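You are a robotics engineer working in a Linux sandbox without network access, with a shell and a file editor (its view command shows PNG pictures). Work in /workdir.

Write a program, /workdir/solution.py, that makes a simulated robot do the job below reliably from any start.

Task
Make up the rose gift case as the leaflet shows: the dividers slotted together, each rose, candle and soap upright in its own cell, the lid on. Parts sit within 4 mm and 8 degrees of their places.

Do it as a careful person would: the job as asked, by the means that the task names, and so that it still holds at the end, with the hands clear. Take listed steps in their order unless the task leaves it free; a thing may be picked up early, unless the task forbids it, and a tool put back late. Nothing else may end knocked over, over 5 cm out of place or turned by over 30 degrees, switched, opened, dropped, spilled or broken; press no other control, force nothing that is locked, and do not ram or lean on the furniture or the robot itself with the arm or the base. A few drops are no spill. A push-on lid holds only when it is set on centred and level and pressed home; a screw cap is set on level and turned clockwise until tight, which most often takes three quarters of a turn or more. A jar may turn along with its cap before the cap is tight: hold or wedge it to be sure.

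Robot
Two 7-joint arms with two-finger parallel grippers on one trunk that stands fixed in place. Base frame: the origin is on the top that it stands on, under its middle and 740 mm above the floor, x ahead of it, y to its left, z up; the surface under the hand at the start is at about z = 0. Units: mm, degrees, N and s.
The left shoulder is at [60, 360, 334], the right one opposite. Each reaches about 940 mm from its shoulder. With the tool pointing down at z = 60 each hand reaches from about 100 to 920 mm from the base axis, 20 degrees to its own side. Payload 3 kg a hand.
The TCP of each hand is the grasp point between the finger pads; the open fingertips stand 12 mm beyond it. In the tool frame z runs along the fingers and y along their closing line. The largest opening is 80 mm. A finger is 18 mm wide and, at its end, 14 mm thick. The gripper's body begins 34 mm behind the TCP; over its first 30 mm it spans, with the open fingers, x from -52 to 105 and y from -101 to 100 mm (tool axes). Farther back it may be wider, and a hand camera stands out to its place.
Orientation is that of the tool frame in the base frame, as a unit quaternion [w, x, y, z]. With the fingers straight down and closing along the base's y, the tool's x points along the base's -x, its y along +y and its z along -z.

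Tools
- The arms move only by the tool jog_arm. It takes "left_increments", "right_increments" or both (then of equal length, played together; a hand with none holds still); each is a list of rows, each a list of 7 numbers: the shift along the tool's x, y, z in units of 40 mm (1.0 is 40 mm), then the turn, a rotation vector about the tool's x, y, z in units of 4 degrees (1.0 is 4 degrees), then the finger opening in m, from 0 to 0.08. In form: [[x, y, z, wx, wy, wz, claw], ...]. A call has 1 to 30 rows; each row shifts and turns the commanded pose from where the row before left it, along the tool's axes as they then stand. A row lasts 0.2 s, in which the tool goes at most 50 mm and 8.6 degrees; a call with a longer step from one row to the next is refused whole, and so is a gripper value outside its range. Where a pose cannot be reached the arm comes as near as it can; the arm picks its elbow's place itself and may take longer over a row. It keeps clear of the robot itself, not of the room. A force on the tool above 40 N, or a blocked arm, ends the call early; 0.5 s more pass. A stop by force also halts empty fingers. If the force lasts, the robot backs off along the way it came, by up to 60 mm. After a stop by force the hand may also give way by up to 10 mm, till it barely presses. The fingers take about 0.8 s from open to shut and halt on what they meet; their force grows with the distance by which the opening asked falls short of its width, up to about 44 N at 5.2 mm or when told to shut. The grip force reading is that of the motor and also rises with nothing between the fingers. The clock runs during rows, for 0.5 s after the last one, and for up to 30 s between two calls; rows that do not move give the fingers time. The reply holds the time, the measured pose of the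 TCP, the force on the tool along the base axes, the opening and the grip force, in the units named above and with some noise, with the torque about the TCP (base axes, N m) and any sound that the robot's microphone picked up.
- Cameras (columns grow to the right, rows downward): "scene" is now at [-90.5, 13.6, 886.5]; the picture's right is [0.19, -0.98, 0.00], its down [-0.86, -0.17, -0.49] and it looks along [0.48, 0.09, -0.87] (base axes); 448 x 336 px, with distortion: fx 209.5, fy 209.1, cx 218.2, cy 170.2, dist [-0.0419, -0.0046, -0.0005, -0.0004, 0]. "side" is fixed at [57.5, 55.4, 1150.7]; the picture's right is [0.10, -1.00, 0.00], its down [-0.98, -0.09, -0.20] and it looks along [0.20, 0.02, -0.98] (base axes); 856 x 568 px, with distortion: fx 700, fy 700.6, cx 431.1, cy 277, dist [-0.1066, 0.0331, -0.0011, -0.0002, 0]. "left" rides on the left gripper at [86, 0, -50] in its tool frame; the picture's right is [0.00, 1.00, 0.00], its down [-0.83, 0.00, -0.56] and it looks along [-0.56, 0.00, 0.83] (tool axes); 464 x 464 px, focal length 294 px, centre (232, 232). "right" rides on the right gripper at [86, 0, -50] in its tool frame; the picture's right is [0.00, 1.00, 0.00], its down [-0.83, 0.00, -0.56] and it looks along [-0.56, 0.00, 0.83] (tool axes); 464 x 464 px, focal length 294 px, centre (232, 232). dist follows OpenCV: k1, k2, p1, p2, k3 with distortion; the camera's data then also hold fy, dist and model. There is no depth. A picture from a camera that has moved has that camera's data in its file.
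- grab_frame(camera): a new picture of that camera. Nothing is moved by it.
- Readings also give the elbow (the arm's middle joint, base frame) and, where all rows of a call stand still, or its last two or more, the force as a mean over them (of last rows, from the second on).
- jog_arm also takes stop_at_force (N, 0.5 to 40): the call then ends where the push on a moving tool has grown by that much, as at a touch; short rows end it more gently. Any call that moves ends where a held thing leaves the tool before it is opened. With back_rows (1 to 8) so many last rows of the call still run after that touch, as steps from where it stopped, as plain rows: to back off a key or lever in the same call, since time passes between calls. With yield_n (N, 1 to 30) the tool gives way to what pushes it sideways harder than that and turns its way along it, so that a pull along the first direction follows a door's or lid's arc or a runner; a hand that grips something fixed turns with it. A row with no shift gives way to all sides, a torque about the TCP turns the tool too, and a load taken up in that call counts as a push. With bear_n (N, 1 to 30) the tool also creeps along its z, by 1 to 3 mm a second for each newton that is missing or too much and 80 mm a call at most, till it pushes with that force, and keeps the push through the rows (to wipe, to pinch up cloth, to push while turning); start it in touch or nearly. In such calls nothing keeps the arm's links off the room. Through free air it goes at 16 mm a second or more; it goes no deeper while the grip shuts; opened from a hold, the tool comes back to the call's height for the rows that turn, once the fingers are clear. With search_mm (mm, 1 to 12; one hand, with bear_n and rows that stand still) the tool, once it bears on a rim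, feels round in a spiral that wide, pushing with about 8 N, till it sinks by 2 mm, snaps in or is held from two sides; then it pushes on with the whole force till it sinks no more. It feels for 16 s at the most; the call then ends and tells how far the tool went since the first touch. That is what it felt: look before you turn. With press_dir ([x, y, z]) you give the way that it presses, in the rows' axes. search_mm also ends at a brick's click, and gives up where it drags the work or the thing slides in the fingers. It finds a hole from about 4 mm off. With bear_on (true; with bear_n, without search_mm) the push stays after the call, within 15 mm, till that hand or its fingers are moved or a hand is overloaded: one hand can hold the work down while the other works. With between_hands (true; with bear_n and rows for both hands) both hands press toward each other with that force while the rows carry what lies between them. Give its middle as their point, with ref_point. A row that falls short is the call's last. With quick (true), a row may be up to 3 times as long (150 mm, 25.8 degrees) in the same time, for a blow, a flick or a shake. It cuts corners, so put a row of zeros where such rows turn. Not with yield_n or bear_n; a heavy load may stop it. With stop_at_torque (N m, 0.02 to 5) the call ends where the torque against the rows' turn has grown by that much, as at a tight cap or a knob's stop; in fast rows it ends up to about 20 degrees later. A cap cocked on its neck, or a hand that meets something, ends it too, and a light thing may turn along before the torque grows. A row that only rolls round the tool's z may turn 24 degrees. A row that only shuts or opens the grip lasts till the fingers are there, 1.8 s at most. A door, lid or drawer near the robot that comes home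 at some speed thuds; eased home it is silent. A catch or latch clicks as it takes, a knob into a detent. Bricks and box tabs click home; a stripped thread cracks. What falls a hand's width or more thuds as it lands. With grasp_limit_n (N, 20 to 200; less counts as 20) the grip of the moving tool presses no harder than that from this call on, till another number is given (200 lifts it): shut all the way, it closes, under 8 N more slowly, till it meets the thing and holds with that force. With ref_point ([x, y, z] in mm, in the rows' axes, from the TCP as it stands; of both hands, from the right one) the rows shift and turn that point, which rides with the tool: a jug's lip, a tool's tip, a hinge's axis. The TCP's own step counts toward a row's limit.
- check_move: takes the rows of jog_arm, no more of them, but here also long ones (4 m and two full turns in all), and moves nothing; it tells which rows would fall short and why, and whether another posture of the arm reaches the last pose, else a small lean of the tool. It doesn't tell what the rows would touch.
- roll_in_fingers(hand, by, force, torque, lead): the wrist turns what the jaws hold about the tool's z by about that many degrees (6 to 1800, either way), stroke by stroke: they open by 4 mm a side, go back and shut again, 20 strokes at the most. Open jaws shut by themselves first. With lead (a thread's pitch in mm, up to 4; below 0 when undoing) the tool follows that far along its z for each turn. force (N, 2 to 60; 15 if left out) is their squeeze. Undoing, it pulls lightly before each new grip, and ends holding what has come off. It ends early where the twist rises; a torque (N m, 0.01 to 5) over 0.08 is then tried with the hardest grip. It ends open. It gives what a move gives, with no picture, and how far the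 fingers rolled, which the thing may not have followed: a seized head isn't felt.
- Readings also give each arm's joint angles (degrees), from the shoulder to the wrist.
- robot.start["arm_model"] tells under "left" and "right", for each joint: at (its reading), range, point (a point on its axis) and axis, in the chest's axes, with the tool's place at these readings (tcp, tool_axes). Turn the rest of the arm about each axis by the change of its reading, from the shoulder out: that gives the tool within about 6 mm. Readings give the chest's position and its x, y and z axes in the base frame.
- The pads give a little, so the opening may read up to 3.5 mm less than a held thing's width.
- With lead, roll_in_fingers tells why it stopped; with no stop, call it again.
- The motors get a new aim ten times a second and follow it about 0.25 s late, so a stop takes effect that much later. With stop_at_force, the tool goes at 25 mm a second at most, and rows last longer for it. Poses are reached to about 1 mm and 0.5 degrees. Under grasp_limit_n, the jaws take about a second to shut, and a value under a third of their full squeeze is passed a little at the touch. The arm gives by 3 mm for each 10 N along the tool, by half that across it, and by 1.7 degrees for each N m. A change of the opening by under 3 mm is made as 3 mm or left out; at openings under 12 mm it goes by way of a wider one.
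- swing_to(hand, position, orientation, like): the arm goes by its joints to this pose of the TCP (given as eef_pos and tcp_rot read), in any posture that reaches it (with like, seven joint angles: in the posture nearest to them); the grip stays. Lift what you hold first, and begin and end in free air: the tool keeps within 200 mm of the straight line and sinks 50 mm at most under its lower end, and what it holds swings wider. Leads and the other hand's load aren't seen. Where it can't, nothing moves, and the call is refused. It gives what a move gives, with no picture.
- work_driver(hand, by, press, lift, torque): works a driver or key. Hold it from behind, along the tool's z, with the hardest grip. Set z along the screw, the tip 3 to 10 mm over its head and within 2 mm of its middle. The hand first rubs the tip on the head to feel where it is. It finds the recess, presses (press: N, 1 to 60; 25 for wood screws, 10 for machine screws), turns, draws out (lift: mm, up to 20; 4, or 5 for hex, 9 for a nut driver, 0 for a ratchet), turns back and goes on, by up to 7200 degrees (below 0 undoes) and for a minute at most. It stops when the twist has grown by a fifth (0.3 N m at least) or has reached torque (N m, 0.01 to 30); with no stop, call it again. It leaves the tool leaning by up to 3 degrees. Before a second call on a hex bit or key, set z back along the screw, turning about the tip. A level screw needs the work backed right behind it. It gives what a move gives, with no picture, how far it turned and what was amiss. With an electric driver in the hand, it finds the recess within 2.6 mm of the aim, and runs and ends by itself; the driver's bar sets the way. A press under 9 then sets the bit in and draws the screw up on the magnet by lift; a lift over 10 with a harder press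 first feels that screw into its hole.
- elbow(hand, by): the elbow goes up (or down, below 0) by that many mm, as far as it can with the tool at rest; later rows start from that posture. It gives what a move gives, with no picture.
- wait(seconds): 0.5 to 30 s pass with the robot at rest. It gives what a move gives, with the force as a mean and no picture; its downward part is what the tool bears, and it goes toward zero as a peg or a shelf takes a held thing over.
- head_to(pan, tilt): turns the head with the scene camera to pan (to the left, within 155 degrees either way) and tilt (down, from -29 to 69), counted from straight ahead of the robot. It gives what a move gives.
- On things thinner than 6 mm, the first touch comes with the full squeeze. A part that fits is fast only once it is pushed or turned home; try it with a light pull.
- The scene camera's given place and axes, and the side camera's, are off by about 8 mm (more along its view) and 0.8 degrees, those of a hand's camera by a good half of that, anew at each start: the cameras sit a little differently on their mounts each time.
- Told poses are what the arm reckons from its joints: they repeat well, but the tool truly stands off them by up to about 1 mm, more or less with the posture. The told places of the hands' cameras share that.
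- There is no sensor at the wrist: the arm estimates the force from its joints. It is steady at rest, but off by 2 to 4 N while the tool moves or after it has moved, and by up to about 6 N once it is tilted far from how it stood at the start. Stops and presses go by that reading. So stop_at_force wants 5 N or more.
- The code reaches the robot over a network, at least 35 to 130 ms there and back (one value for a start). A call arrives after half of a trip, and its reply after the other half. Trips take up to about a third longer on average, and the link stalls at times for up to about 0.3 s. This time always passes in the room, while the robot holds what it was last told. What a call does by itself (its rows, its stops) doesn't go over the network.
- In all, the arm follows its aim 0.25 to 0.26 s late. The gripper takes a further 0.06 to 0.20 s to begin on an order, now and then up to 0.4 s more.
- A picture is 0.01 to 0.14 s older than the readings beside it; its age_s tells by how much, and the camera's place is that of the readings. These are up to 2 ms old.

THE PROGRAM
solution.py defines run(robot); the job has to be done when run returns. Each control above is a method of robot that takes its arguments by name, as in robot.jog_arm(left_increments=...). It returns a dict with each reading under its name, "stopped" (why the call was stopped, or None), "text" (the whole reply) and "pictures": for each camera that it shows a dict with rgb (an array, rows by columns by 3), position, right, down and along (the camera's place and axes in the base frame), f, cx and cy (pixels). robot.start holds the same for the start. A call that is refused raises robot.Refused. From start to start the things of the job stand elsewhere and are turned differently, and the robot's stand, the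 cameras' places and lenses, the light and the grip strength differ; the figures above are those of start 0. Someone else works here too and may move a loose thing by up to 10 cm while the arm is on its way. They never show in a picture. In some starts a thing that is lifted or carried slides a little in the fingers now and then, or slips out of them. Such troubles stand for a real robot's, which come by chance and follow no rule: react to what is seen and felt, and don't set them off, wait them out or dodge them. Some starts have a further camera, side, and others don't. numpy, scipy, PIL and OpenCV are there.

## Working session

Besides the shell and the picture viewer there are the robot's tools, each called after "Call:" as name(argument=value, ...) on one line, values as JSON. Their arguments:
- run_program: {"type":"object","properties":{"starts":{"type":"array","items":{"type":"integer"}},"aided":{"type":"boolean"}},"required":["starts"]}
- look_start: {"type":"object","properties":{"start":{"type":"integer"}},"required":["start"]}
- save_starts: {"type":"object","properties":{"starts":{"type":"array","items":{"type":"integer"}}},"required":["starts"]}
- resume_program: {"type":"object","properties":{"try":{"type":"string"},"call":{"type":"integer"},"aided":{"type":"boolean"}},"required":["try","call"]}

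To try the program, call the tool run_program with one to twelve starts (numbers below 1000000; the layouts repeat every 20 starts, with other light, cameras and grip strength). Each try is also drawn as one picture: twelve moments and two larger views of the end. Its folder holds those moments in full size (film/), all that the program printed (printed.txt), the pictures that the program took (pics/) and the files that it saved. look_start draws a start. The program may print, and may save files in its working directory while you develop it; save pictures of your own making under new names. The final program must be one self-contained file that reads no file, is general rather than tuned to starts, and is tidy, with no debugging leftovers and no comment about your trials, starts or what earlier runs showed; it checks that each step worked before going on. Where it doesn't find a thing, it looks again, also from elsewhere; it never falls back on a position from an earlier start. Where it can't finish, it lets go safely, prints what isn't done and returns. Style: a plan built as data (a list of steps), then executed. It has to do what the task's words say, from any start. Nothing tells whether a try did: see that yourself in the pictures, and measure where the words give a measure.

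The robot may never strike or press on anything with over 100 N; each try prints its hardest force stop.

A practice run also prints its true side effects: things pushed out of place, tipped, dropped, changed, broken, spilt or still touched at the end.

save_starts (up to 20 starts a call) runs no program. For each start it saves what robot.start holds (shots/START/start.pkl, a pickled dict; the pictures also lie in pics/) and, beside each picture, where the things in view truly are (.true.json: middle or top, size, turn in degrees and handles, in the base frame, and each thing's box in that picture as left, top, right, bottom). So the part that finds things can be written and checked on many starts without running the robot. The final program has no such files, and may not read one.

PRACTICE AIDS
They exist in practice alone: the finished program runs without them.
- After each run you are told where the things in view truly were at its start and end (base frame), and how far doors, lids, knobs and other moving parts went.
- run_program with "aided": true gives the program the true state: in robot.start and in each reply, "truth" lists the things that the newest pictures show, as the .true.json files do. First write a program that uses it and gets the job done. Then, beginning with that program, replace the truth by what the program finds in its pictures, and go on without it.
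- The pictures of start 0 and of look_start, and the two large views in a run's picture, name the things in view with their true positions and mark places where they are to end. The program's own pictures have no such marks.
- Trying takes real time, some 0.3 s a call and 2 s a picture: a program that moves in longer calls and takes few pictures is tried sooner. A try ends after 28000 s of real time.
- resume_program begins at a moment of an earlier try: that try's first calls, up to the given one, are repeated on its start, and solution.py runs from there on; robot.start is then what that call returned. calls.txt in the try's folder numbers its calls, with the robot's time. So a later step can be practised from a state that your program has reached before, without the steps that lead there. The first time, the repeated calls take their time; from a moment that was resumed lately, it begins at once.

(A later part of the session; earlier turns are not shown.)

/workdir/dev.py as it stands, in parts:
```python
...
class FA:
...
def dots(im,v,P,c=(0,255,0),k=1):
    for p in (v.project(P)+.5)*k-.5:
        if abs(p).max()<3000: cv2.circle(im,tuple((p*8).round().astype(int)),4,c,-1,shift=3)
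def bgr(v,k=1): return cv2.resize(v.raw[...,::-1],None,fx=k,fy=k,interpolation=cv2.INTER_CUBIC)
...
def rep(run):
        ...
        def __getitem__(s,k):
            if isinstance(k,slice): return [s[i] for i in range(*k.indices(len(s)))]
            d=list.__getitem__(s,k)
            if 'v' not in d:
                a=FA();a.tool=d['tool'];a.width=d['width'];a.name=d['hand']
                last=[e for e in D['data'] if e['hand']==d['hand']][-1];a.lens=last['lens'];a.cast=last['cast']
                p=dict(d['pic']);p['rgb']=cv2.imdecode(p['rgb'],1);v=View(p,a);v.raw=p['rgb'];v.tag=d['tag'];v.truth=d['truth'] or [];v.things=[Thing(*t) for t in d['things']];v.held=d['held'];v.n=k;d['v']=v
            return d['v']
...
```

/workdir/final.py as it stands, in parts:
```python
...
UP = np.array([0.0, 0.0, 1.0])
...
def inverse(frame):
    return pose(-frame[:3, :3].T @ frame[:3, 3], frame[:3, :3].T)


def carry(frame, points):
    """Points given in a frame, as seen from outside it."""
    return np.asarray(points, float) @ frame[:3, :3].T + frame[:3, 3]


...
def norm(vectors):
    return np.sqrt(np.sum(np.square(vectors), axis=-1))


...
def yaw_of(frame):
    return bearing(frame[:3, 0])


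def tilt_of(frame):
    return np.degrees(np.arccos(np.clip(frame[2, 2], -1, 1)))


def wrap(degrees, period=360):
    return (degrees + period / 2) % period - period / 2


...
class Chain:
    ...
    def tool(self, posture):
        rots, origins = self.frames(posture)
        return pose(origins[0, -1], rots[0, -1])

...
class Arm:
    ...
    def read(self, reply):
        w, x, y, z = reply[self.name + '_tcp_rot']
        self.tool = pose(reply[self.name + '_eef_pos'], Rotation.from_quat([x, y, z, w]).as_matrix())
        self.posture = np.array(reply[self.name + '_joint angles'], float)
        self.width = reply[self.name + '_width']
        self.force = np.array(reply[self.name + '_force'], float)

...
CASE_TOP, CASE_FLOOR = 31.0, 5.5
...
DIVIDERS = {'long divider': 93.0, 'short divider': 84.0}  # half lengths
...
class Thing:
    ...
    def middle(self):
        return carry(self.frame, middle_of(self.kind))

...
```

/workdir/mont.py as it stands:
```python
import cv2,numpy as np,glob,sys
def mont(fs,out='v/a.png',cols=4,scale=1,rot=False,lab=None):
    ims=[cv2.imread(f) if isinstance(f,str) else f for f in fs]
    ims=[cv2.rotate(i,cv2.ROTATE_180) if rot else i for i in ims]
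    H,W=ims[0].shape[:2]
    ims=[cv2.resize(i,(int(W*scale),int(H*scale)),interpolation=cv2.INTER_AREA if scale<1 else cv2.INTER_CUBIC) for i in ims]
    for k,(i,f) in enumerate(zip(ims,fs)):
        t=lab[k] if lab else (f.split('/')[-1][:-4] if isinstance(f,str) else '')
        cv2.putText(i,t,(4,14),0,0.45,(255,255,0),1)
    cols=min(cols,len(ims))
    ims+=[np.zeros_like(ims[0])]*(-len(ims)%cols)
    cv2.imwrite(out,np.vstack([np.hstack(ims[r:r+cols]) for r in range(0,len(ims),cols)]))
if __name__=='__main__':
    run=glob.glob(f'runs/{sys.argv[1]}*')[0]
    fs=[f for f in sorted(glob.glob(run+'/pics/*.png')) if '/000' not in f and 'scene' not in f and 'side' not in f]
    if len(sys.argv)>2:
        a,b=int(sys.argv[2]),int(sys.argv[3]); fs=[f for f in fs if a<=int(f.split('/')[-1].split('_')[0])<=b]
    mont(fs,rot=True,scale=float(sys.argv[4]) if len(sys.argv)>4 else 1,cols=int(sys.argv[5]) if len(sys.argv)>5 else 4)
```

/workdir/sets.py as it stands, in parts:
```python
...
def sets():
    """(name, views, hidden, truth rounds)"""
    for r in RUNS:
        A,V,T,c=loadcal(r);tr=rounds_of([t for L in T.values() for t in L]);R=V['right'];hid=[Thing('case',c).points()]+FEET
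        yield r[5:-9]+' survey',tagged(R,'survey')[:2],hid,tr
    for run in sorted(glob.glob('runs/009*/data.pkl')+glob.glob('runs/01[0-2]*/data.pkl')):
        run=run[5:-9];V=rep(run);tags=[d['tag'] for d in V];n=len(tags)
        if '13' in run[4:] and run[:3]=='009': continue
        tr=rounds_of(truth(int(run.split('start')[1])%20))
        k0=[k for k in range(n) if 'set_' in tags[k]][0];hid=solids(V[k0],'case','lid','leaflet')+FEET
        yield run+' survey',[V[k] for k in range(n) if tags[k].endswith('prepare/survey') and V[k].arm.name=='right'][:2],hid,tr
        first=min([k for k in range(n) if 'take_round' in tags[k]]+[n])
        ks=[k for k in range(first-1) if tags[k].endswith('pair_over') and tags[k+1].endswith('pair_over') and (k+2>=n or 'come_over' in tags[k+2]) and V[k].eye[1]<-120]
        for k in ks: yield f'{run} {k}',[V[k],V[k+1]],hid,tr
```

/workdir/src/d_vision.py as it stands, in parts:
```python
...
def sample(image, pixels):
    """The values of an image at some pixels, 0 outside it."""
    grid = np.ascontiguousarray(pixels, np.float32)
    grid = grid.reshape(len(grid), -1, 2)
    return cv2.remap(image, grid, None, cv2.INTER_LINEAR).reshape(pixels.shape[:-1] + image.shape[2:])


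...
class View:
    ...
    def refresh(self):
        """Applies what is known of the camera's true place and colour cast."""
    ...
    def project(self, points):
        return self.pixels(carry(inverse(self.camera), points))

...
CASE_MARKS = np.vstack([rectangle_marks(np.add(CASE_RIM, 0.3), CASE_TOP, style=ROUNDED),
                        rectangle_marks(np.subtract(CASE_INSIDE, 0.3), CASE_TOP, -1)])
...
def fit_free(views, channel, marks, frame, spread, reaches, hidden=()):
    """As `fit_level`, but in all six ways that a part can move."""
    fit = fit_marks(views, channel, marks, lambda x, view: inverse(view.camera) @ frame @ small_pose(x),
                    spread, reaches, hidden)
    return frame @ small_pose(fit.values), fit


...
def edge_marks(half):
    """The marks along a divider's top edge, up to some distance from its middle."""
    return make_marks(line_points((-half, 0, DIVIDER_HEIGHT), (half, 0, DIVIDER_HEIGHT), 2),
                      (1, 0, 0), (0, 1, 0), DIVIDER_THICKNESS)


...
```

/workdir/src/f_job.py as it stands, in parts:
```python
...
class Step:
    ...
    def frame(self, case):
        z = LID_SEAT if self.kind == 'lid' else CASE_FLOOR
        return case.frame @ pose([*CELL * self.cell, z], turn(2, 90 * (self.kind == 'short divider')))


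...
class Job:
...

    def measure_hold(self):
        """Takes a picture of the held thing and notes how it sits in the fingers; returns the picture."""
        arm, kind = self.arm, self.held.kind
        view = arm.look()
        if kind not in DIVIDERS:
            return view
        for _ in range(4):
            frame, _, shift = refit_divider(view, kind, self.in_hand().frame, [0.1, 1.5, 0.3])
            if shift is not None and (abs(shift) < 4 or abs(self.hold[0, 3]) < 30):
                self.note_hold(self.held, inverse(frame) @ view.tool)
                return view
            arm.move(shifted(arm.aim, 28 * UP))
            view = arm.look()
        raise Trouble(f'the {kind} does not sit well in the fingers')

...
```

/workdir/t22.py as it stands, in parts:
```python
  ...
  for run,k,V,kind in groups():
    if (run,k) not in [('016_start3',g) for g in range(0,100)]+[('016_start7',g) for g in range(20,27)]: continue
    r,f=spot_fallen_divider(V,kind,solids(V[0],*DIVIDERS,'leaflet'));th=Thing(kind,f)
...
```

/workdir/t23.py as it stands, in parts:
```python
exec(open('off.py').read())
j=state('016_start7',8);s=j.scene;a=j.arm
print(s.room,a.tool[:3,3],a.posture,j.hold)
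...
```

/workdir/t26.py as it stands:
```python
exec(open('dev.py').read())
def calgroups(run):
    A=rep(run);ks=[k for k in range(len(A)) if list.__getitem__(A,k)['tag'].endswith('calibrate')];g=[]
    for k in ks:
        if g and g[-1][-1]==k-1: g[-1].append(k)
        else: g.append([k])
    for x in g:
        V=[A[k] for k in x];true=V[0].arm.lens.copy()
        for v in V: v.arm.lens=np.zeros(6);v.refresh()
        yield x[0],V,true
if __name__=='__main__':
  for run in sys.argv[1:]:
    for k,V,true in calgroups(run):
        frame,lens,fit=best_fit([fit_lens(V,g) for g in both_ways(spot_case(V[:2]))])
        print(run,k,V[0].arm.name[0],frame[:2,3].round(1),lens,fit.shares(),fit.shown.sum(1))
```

```bash
cd /workdir && cat > t28.py <<'E'
exec(open('dev.py').read())
ims=[]
for run in sys.argv[1:]:
    A=rep(run)
    for k in range(len(A)):
        d=list.__getitem__(A,k)
        if d['tag'].endswith('measure_hold') and d['held'][0] in DIVIDERS:
            v=A[k];kind,hold=v.held;th=Thing(kind,v.tool@inverse(hold))
            T=[t for t in v.truth if t['name']==kind and norm(t['centre']-th.middle())<40]
            s='-'
            if T:
                t=min(T,key=lambda t:norm(t['centre']-th.middle()))
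                yaw=[x for x in t if 'turn' in x or 'yaw' in x]
                s=f"err {(t['centre']-th.middle())@th.frame[:3,:3]} yaw {wrap(t[yaw[0]]-yaw_of(th.frame),180):.1f} tilt {t.get('tilt')}"
            print(run,k,v.arm.name[0],kind[:5],hold[:3,3].round(1),round(tilt_of(hold)),round(yaw_of(hold)),s)
            if abs(hold[0,3])>40:
                im=bgr(v);dots(im,v,carry(th.frame,edge_marks(DIVIDERS[kind])[::3,:3]));cv2.putText(im,f'{run} {k}',(5,20),0,.6,(0,255,255),2);ims.append(im[100:,60:400])
print(t)
mont(ims[:20],cols=5)
E
python3 t28.py 017_start8 017_start10 017_start11 017_start12
```

```text
017_start8 81 r long  [-17.9   0.   24.6] 180 180 err [ 0.98 -0.99  0.01] yaw 0.3 tilt 0
017_start8 87 r long  [-18.    0.   23.6] 180 180 err [ 0.93 -0.48  0.4 ] yaw -0.3 tilt 0
017_start8 93 l short [65.7 -0.  23.5] 168 0 err [-0.78 -0.18  0.42] yaw -0.3 tilt 0
017_start8 94 l short [65.7 -0.  23.5] 168 0 err [-0.06  0.8   0.62] yaw -0.3 tilt 0
017_start8 95 l short [65.7 -0.  23.5] 168 0 err [-0.08 -0.2   0.32] yaw -0.3 tilt 0
017_start8 96 l short [65.7 -0.  23.5] 168 0 err [-0.08 -0.19 -0.38] yaw -0.3 tilt 0
017_start8 97 l short [65.7 -0.  23.5] 168 0 err [-0.28  0.11  0.42] yaw -0.3 tilt 0
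017_start8 106 l short [44.9  0.  23.8] 180 0 err [-0.8   0.13 -0.1 ] yaw 0.0 tilt 1
017_start8 116 l short [12.5  0.  24.3] 180 0 err [0.47 0.5  0.43] yaw 0.0 tilt 0
017_start10 19 r long  [-71.8  -0.   28.4] 180 -180 err [ 0.09  0.16 -0.5 ] yaw -0.2 tilt 0
017_start10 25 r long  [-72.  -0.  28.] 168 -180 err [-0.73 -0.13 -0.4 ] yaw 0.1 tilt 0
017_start10 31 l short [44.8  0.  24.1] 180 0 err [ 0.18 -0.47 -0.11] yaw -0.2 tilt 0
017_start10 37 l short [45.3 -0.  24.4] 180 0 err [0.2  0.34 0.11] yaw 0.2 tilt 0
017_start11 27 l long  [19.   0.  23.9] 168 0 err [-0.2   0.01  0.54] yaw -0.3 tilt 0
017_start11 37 l long  [17.7 -0.  23.8] 168 0 err [0.16 0.51 0.61] yaw -0.4 tilt 0
017_start11 44 r long  [17.5  0.  23.8] 180 0 err [ 0.82 -0.22 -0.32] yaw 0.4 tilt 0
017_start11 45 r long  [17.5  0.  23.8] 180 0 err [ 0.56  0.21 -0.12] yaw 0.4 tilt 0
017_start11 46 r long  [17.5  0.  23.8] 180 0 err [ 0.65  0.18 -0.02] yaw 0.4 tilt 0
017_start11 47 r long  [17.5  0.  23.8] 180 0 err [ 0.45  0.48 -0.12] yaw 0.4 tilt 0
017_start11 53 l short [55.2  0.  23.7] 168 0 err [-1.04  0.19 -0.42] yaw -0.4 tilt 0
017_start11 60 l short [66.4 -0.  23.8] 168 0 err [-0.42  0.21  0.19] yaw -0.0 tilt 0
017_start11 67 l short [54.9  0.  23.5] 168 0 err [  3.63  -0.19 -23.55] yaw 0.1 tilt 17
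017_start11 72 l short [-12.   -0.   24.1] 180 -180 err [-0.64  0.23  0.29] yaw -0.1 tilt 0
017_start11 78 r short [-11.4   0.   19.1] 180 180 err [-1.38 -0.25 -0.14] yaw 0.2 tilt 0
017_start12 19 r long  [-71.9   0.   23.5] 180 180 err [ 0.95 -0.13 -0.34] yaw -0.4 tilt 0
017_start12 26 r long  [-45.   -0.   23.9] 180 -180 err [ 0.88 -0.23 -6.01] yaw 0.2 tilt 4
017_start12 41 l short [11.7 -0.  18.8] 180 0 err [-0.16 -0.5   0.25] yaw -0.1 tilt 0
017_start12 47 l short [65.8  0.  24. ] 168 0 err [ 1.79  0.27 -9.9 ] yaw -0.1 tilt 2
017_start12 48 l short [65.8  0.  24. ] 168 0 err [ 1.6  -0.03 -9.4 ] yaw -0.1 tilt 2
017_start12 49 l short [65.8  0.  24. ] 168 0 err [ 1.49  0.36 -9.  ] yaw -0.1 tilt 2
017_start12 50 l short [65.8  0.  24. ] 168 0 err [ 1.69  0.17 -9.  ] yaw -0.1 tilt 2
017_start12 51 l short [65.8  0.  24. ] 168 0 err [ 1.78  0.47 -9.  ] yaw -0.1 tilt 2
017_start12 56 r short [-11.6   0.   19.1] 180 180 err [ 0.3  -0.21  0.39] yaw 0.1 tilt 1
{'name': 'short divider', 'centre': [387.0, -49.0, 78.0], 'size': [168.0, 3.0, 26.0], 'yaw': -92.0, 'tilt': 1, 'foot_top_z': [65.0, 91.0]}
```

View /workdir/v/a.png

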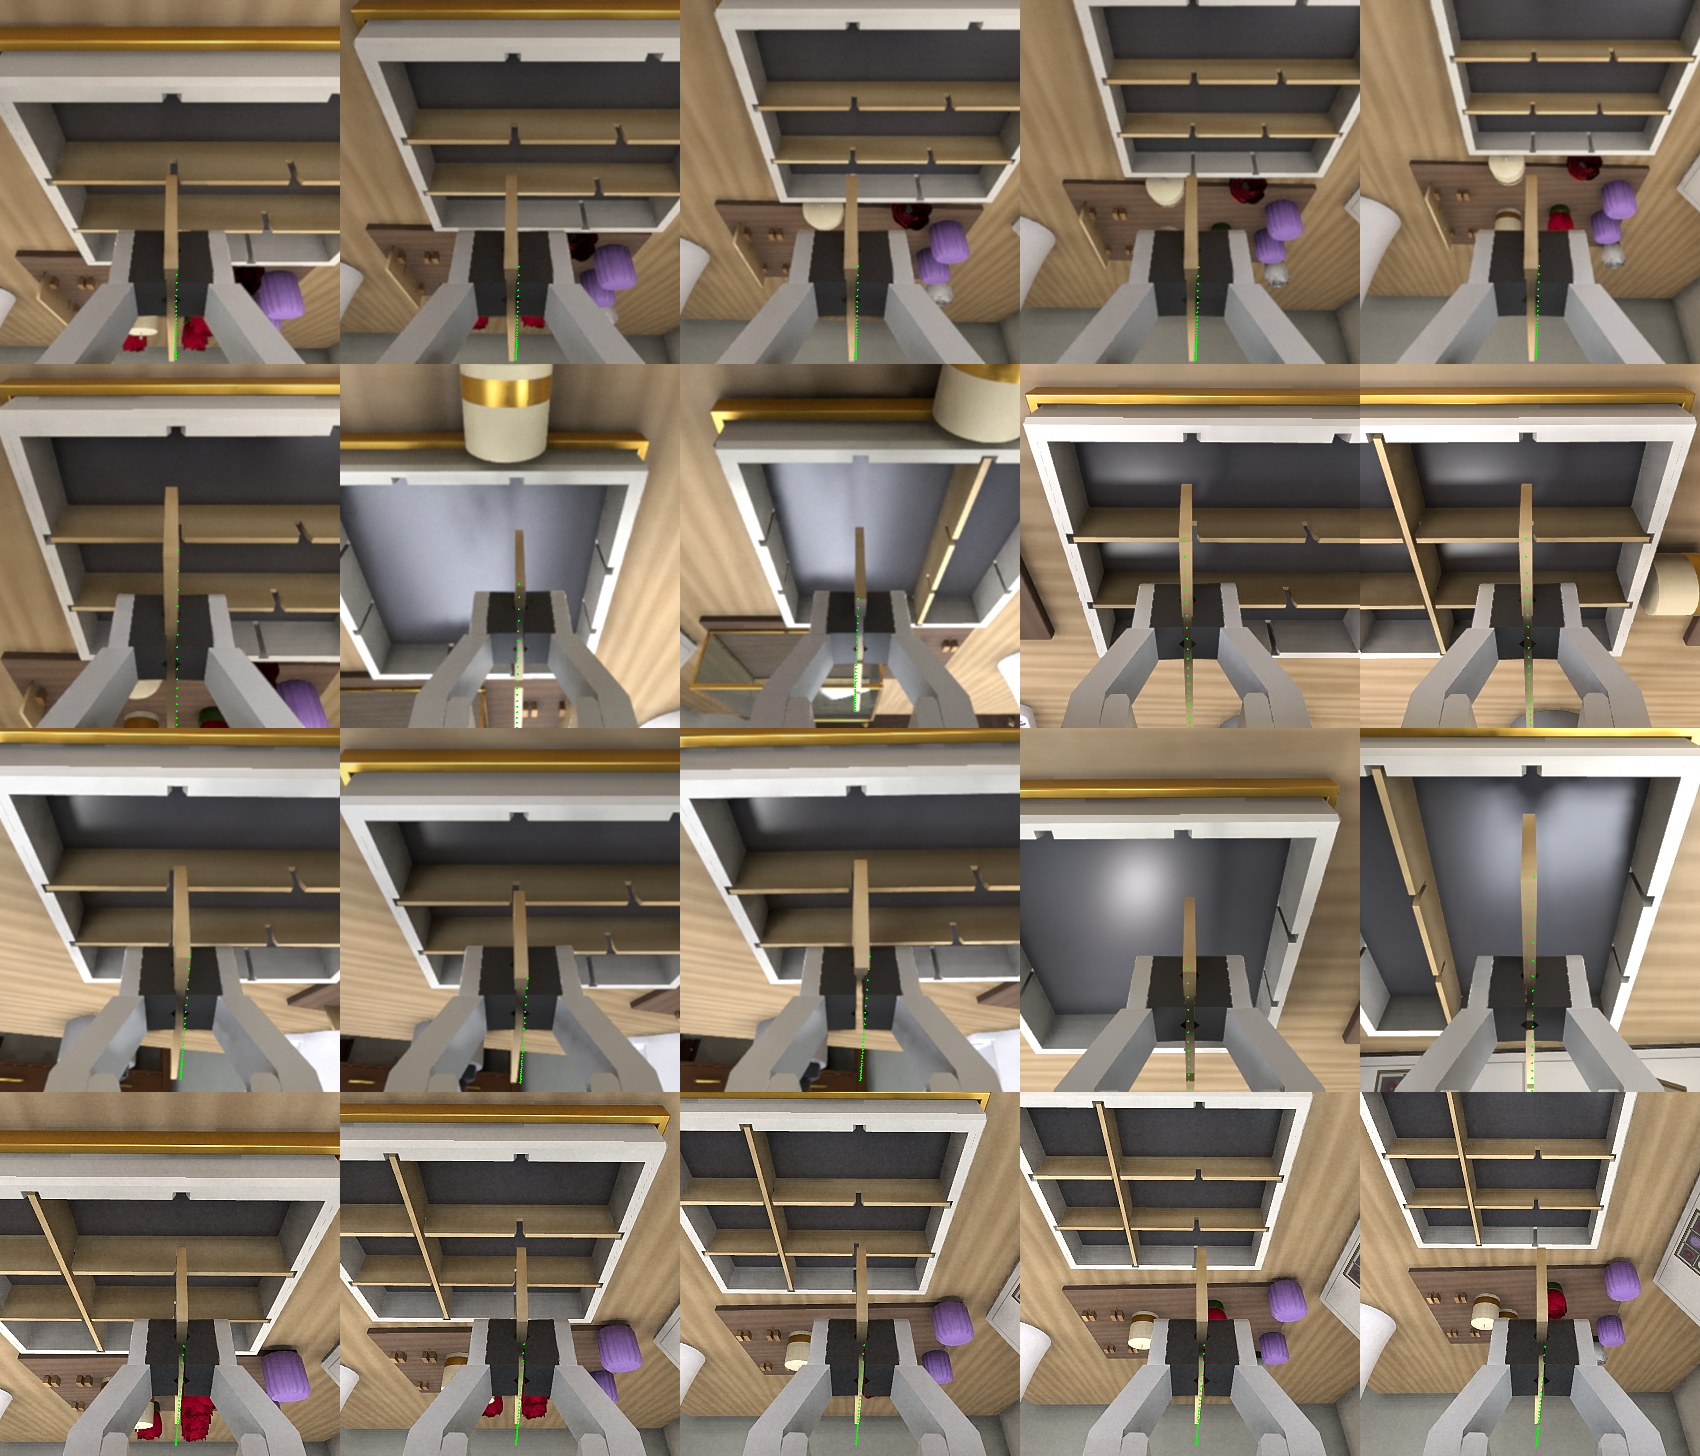

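```bash
cd /workdir && cat > t29.py <<'E'
exec(open('t26.py').read().split("if __name__")[0])
ims=[]
for run in ['017_start8','017_start10','017_start11','017_start12']:
    G=list(calgroups(run))[-2:]
    for k,V,true in G:
        v=V[1];v.arm.lens=true;v.refresh()
        ys=np.arange(-70,70,.08);zs=np.arange(18,-22,-.08)
        P=np.stack(np.meshgrid(9.,zs,ys,indexing='ij'),-1)[0][...,[0,2,1]]
        im=sample(v.raw[...,::-1].copy(),v.project(carry(v.tool,P)))
        im=np.uint8(255*(im/255.)**.6)
        for y in range(-70,70,5): im[::6,int((y+70)/.08)]=(0,255,0) if y%10==0 else (0,120,0)
        for z in range(15,-22,-5): im[int((18-z)/.08),::6]=(0,255,0) if z%10==0 else (0,120,0)
        print(run,v.arm.name,v.width,true)
        ims.append(np.hstack([im[:,:450],im[:,-450:]]))
mont(ims,cols=2)
E
python3 t29.py
```

```text
017_start8 left 80.0 [-0.93  0.88  9.59 -0.34 -0.05  0.37]
017_start8 right 80.0 [ 2.96  3.6  -5.53 -0.04 -0.28  0.06]
017_start10 left 80.0 [ 1.07  1.4  -1.2   0.09  0.15  0.6 ]
017_start10 right 80.0 [-1.53 -2.35 -6.86  0.03 -0.29 -0.11]
017_start11 left 80.1 [-3.34  4.17  8.2  -0.14  0.19  1.01]
017_start11 right 80.1 [ 4.83  1.74 -2.62 -0.15  0.26 -0.25]
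017_start12 left 79.9 [-3.47  0.08 -0.68  0.33 -0.16 -0.33]
017_start12 right 79.9 [-0.1   1.71  8.17 -0.27  0.32  0.13]
```

View /workdir/v/a.png

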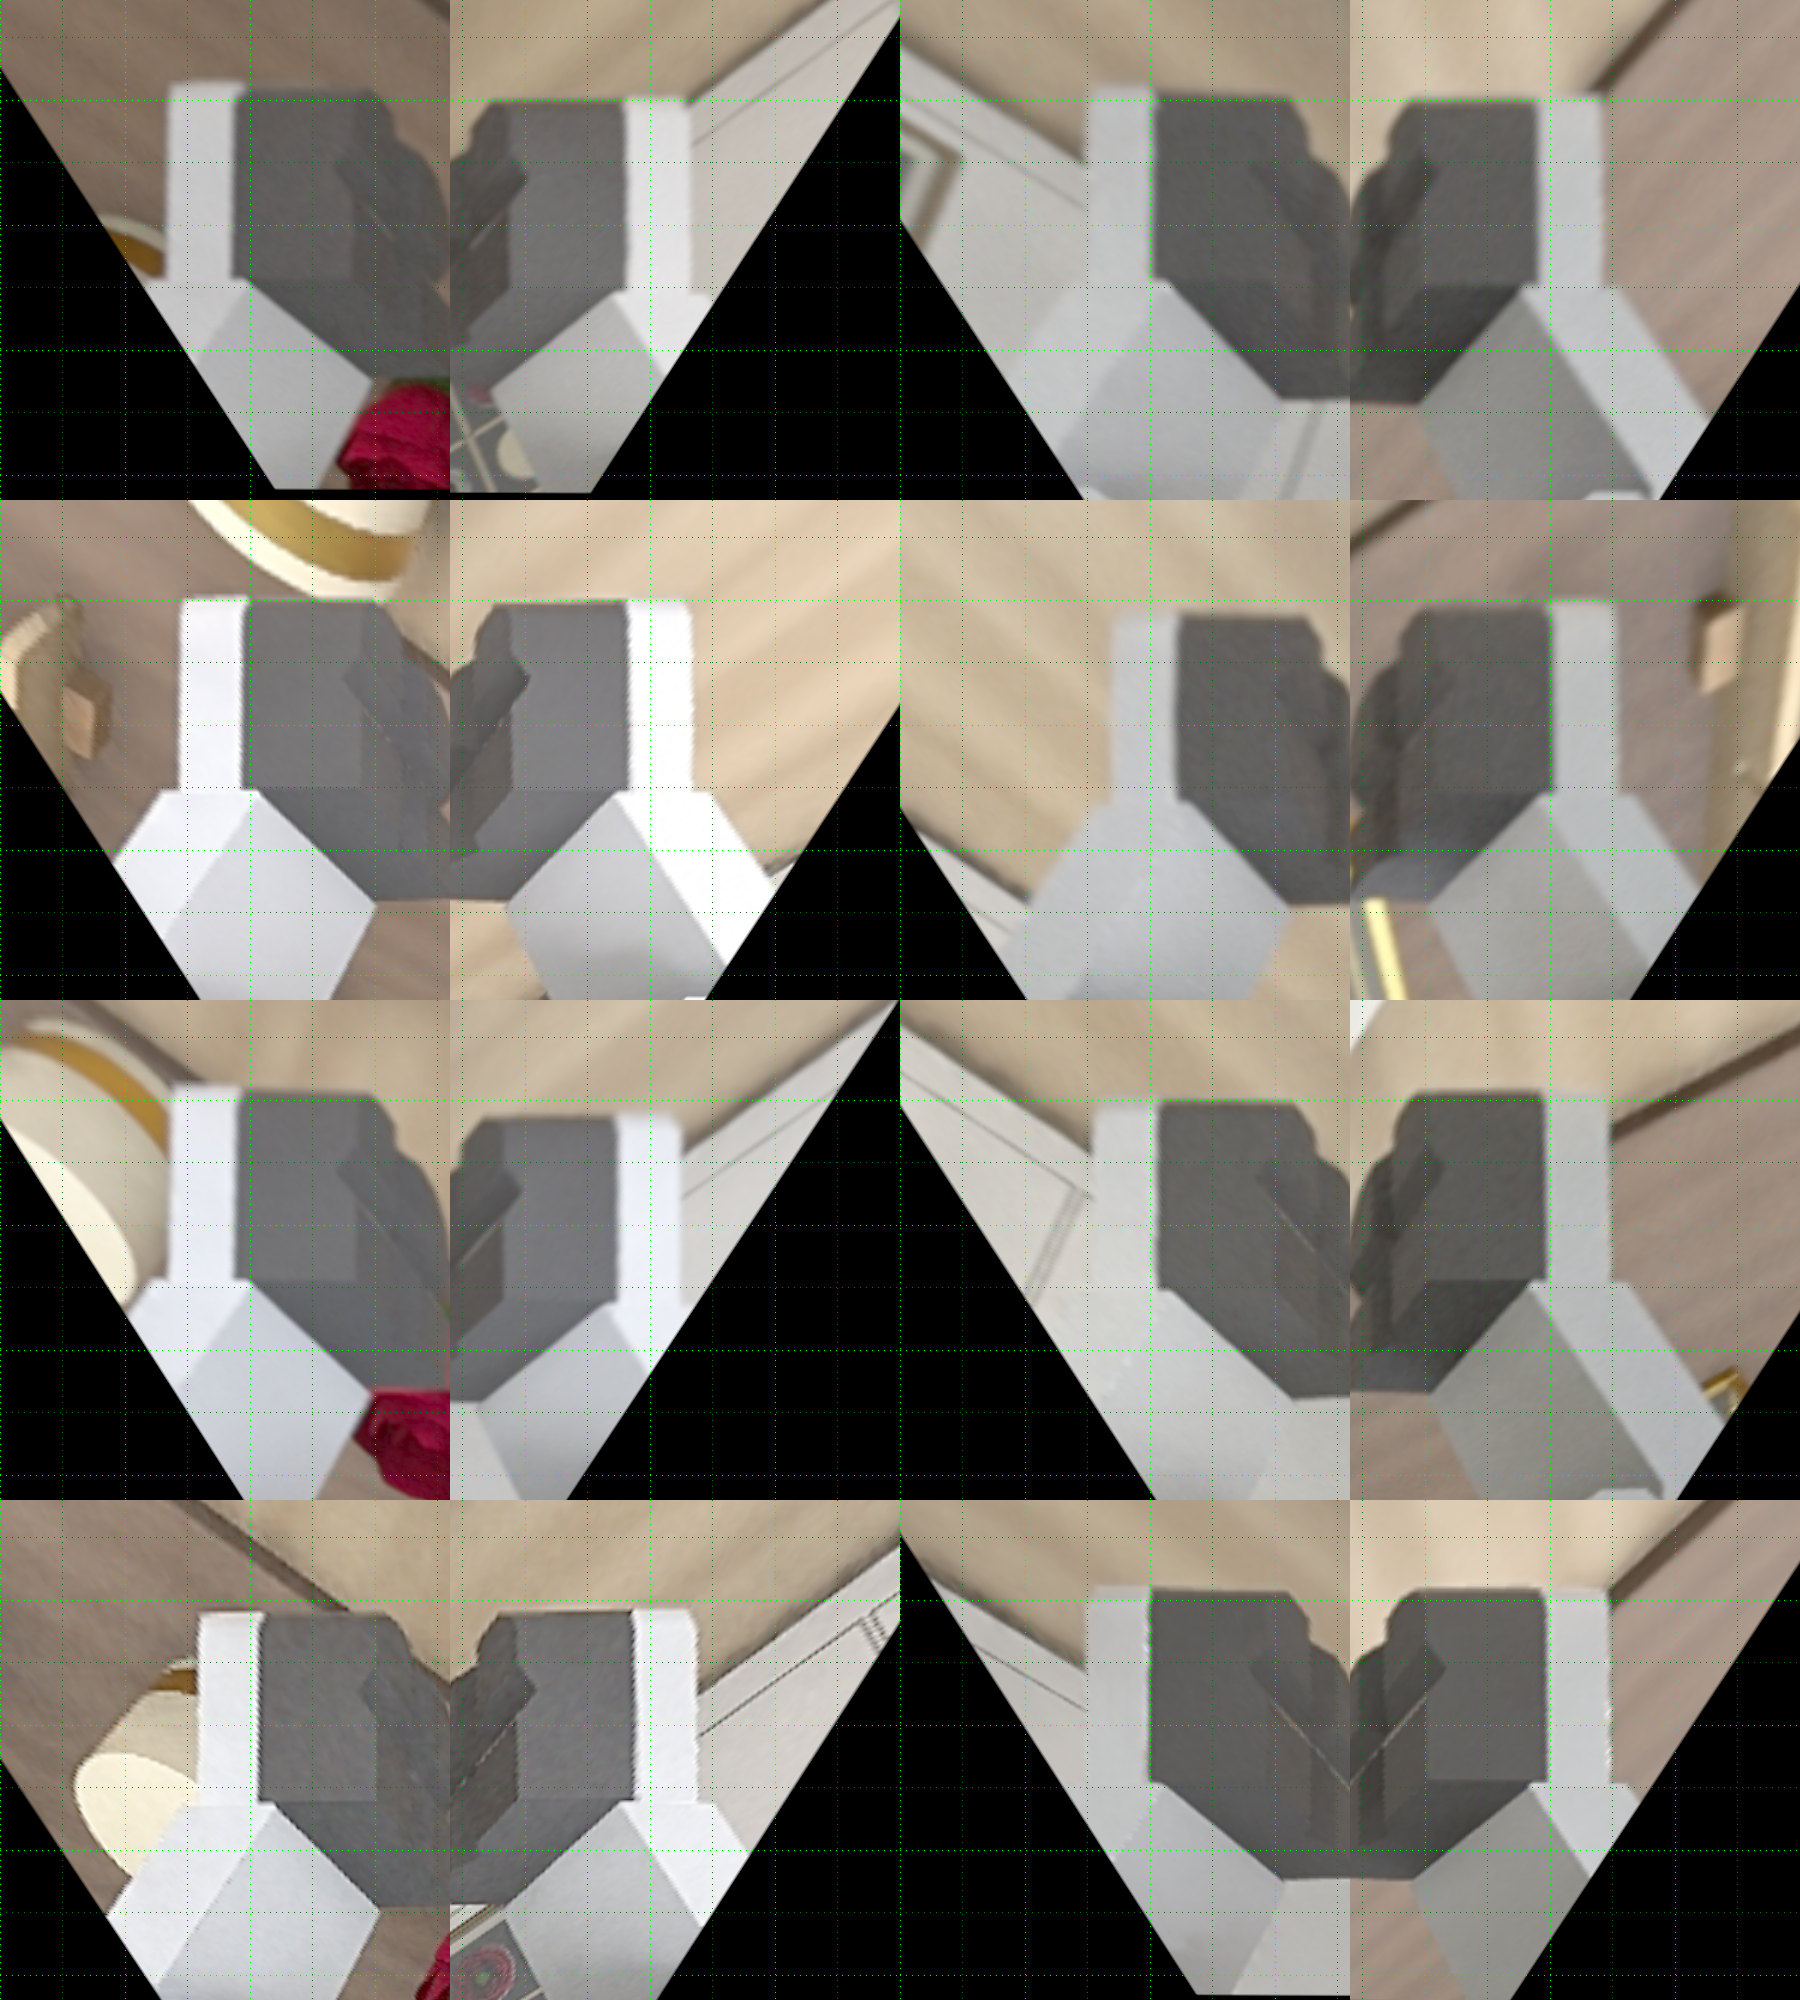

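```bash
cd /workdir && ls runs; cat > t30.py <<'E'
exec(open('t26.py').read().split("if __name__")[0])
for run in ['017_start8','017_start10','017_start11','017_start12','016_start3','016_start7']:
    for k,V,true in list(calgroups(run))[-2:]:
        V[0].arm.lens=true
        for v in V: v.refresh()
        case=rep(run)[k+len(V)+4].things[0].frame
        R=[];P=[]
        for v in V:
            f,fit=fit_free([v],'blue',CASE_MARKS,case,[5,5,5,3,3,3],(5,3,2,2))
            R.append(np.degrees(np.cross(f[:3,2],UP))@v.camera[:3,:3]);P.append(carry(f,CASE_TOP*UP)-carry(case,CASE_TOP*UP))
        R=np.array(R);print(run,V[0].arm.name[0],'x',R[:,0],'y',R[:,1],'z',np.array(P)[:,2])
E
python3 t30.py
```

```text
002_start8
003_start1
004_start1
005_start13
005_start8
006_start0
006_start1
006_start10
006_start11
006_start14
006_start15
006_start17
006_start18
006_start2
006_start4
006_start5
006_start9
007_start2
007_start7
008_start2
008_start7
009_start13
009_start2
009_start4
009_start7
010_start0
010_start13
010_start4
010_start7
011_start4
012_start11
012_start13
012_start15
012_start4
013_start0
013_start3
013_start6
013_start7
014_start12
014_start3
014_start6
015_start3
016_start3
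016_start7
017_start10
017_start11
017_start12
017_start8
017_start8 l x [ 0.1   0.01 -0.33 -0.18  0.15] y [-0.3  -0.   -0.15 -0.19 -0.25] z [ 0.49 -2.24 -2.06 -0.4  -4.83]
017_start8 r x [ 0.46  0.14 -0.03 -0.05  0.07] y [ 0.35 -0.05 -0.22 -0.27 -0.2 ] z [ 0.43 -1.33 -6.43 -2.23 -5.22]
017_start10 l x [0.07 0.05 0.13 0.26 0.18] y [-0.11  0.16  0.29  0.17  0.32] z [ 0.59 -0.96 -2.05 -2.55 -1.75]
017_start10 r x [ 0.04  0.01 -0.12 -0.04  0.09] y [ 0.12 -0.22 -0.33  0.02 -0.13] z [ 0.25 -5.98 -6.25 -2.43 -1.33]
017_start11 l x [-0.07 -5.03 -0.39 -1.05  2.43] y [ 0.04 -0.07 -0.65 -2.34 -2.48] z [-0.13  0.44 -0.27  0.85  0.26]
017_start11 r x [-0.14  0.48  0.7  -0.07 -0.21] y [-0.11  0.7   0.51  0.21  0.11] z [ 0.02 -2.82 -2.91 -1.58  3.87]
017_start12 l x [-0.12 -0.23  0.05  0.21  0.33] y [-0.11 -0.76 -0.31 -0.34 -0.41] z [ 0.38 -0.89  0.44  0.68  0.89]
017_start12 r x [ 0.09 -0.33 -0.51 -0.09 -1.62] y [ 0.02  0.4  -0.12  0.7   3.33] z [ 0.11 -3.64  0.73 -2.34  1.13]
016_start3 l x [-0.28 -0.05  0.02 -2.06  0.04] y [-0.23  0.06  0.15  0.4   0.27] z [ 0.37 -1.73 -3.09  1.71 -3.14]
016_start3 r x [-0.01  0.58 -0.25  0.12 -2.57] y [-0.06 -0.35 -0.17  2.05  1.58] z [ 0.05  1.97 -4.99 -1.37 -0.33]
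016_start7 l x [ 0.14 -0.18 -0.15 -0.05 -0.17] y [-0.02 -0.51 -0.21 -0.32 -0.27] z [ 0.31 -2.43 -1.26 -1.23 -1.49]
016_start7 r x [-0.11  0.38 -0.31 -0.13 -0.15] y [-0.11  0.    0.03  0.14 -0.11] z [-0.12 -3.93 -2.13 -1.98 -3.01]
```

```bash
cd /workdir && sed -i 's/        V\[0\].arm.lens=true/        pass/; s/for v in V: v.refresh()/for v in V: v.arm.lens=true;v.refresh()/' t30.py && python3 t30.py
```

```text
017_start8 l x [ 0.1   0.22 -0.2  -0.08  0.12] y [-0.3  -0.14 -0.26 -0.18 -0.33] z [ 0.49  0.11 -0.33 -0.17  0.11]
017_start8 r x [0.46 0.2  0.03 0.11 0.17] y [ 0.35  0.08  0.   -0.07  0.06] z [ 0.43  0.14 -0.02 -0.27  0.31]
017_start10 l x [ 0.07  0.04 -0.05  0.04  0.04] y [-0.11 -0.04 -0.04 -0.16 -0.04] z [ 0.59  0.15 -0.06 -0.42  0.15]
017_start10 r x [ 0.04 -0.   -0.14 -0.08 -0.13] y [ 0.12  0.08 -0.04  0.07  0.02] z [ 0.25  0.24  0.03 -0.51  0.41]
017_start11 l x [-0.07  0.33 -0.13 -0.09 -0.24] y [ 0.04  0.24 -0.01 -0.22 -0.12] z [-0.13 -0.76 -0.63  0.51  0.46]
017_start11 r x [-0.14 -0.   -0.09 -0.08 -0.1 ] y [-0.11  0.07  0.01  0.1  -0.05] z [ 0.02  0.06 -0.19 -0.15  0.27]
017_start12 l x [-0.12 -0.05 -0.2  -0.02  0.1 ] y [-0.11 -0.23 -0.03 -0.05 -0.13] z [ 0.38  0.27 -0.23 -0.31  0.03]
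017_start12 r x [ 0.09 -0.01 -0.07 -0.02 -0.03] y [ 0.02  0.02 -0.1   0.    0.03] z [ 0.11  0.12 -0.11 -0.17  0.17]
016_start3 l x [-0.28  0.07  0.09 -0.03  0.09] y [-0.23 -0.06 -0.   -0.05  0.13] z [ 0.37  0.03 -0.04 -0.13  0.21]
016_start3 r x [-0.01 -0.01  0.05 -0.03 -0.2 ] y [-0.06 -0.03  0.04 -0.1  -0.13] z [ 0.05  0.19 -0.14 -0.06  0.07]
016_start7 l x [ 0.14 -0.02 -0.06  0.02 -0.08] y [-0.02 -0.19  0.02 -0.09 -0.02] z [ 0.31 -0.04  0.16  0.03 -0.03]
016_start7 r x [-0.11 -0.02 -0.29 -0.09 -0.1 ] y [-0.11  0.2  -0.02  0.01 -0.05] z [-0.12 -0.07  0.39  0.02 -0.21]
```

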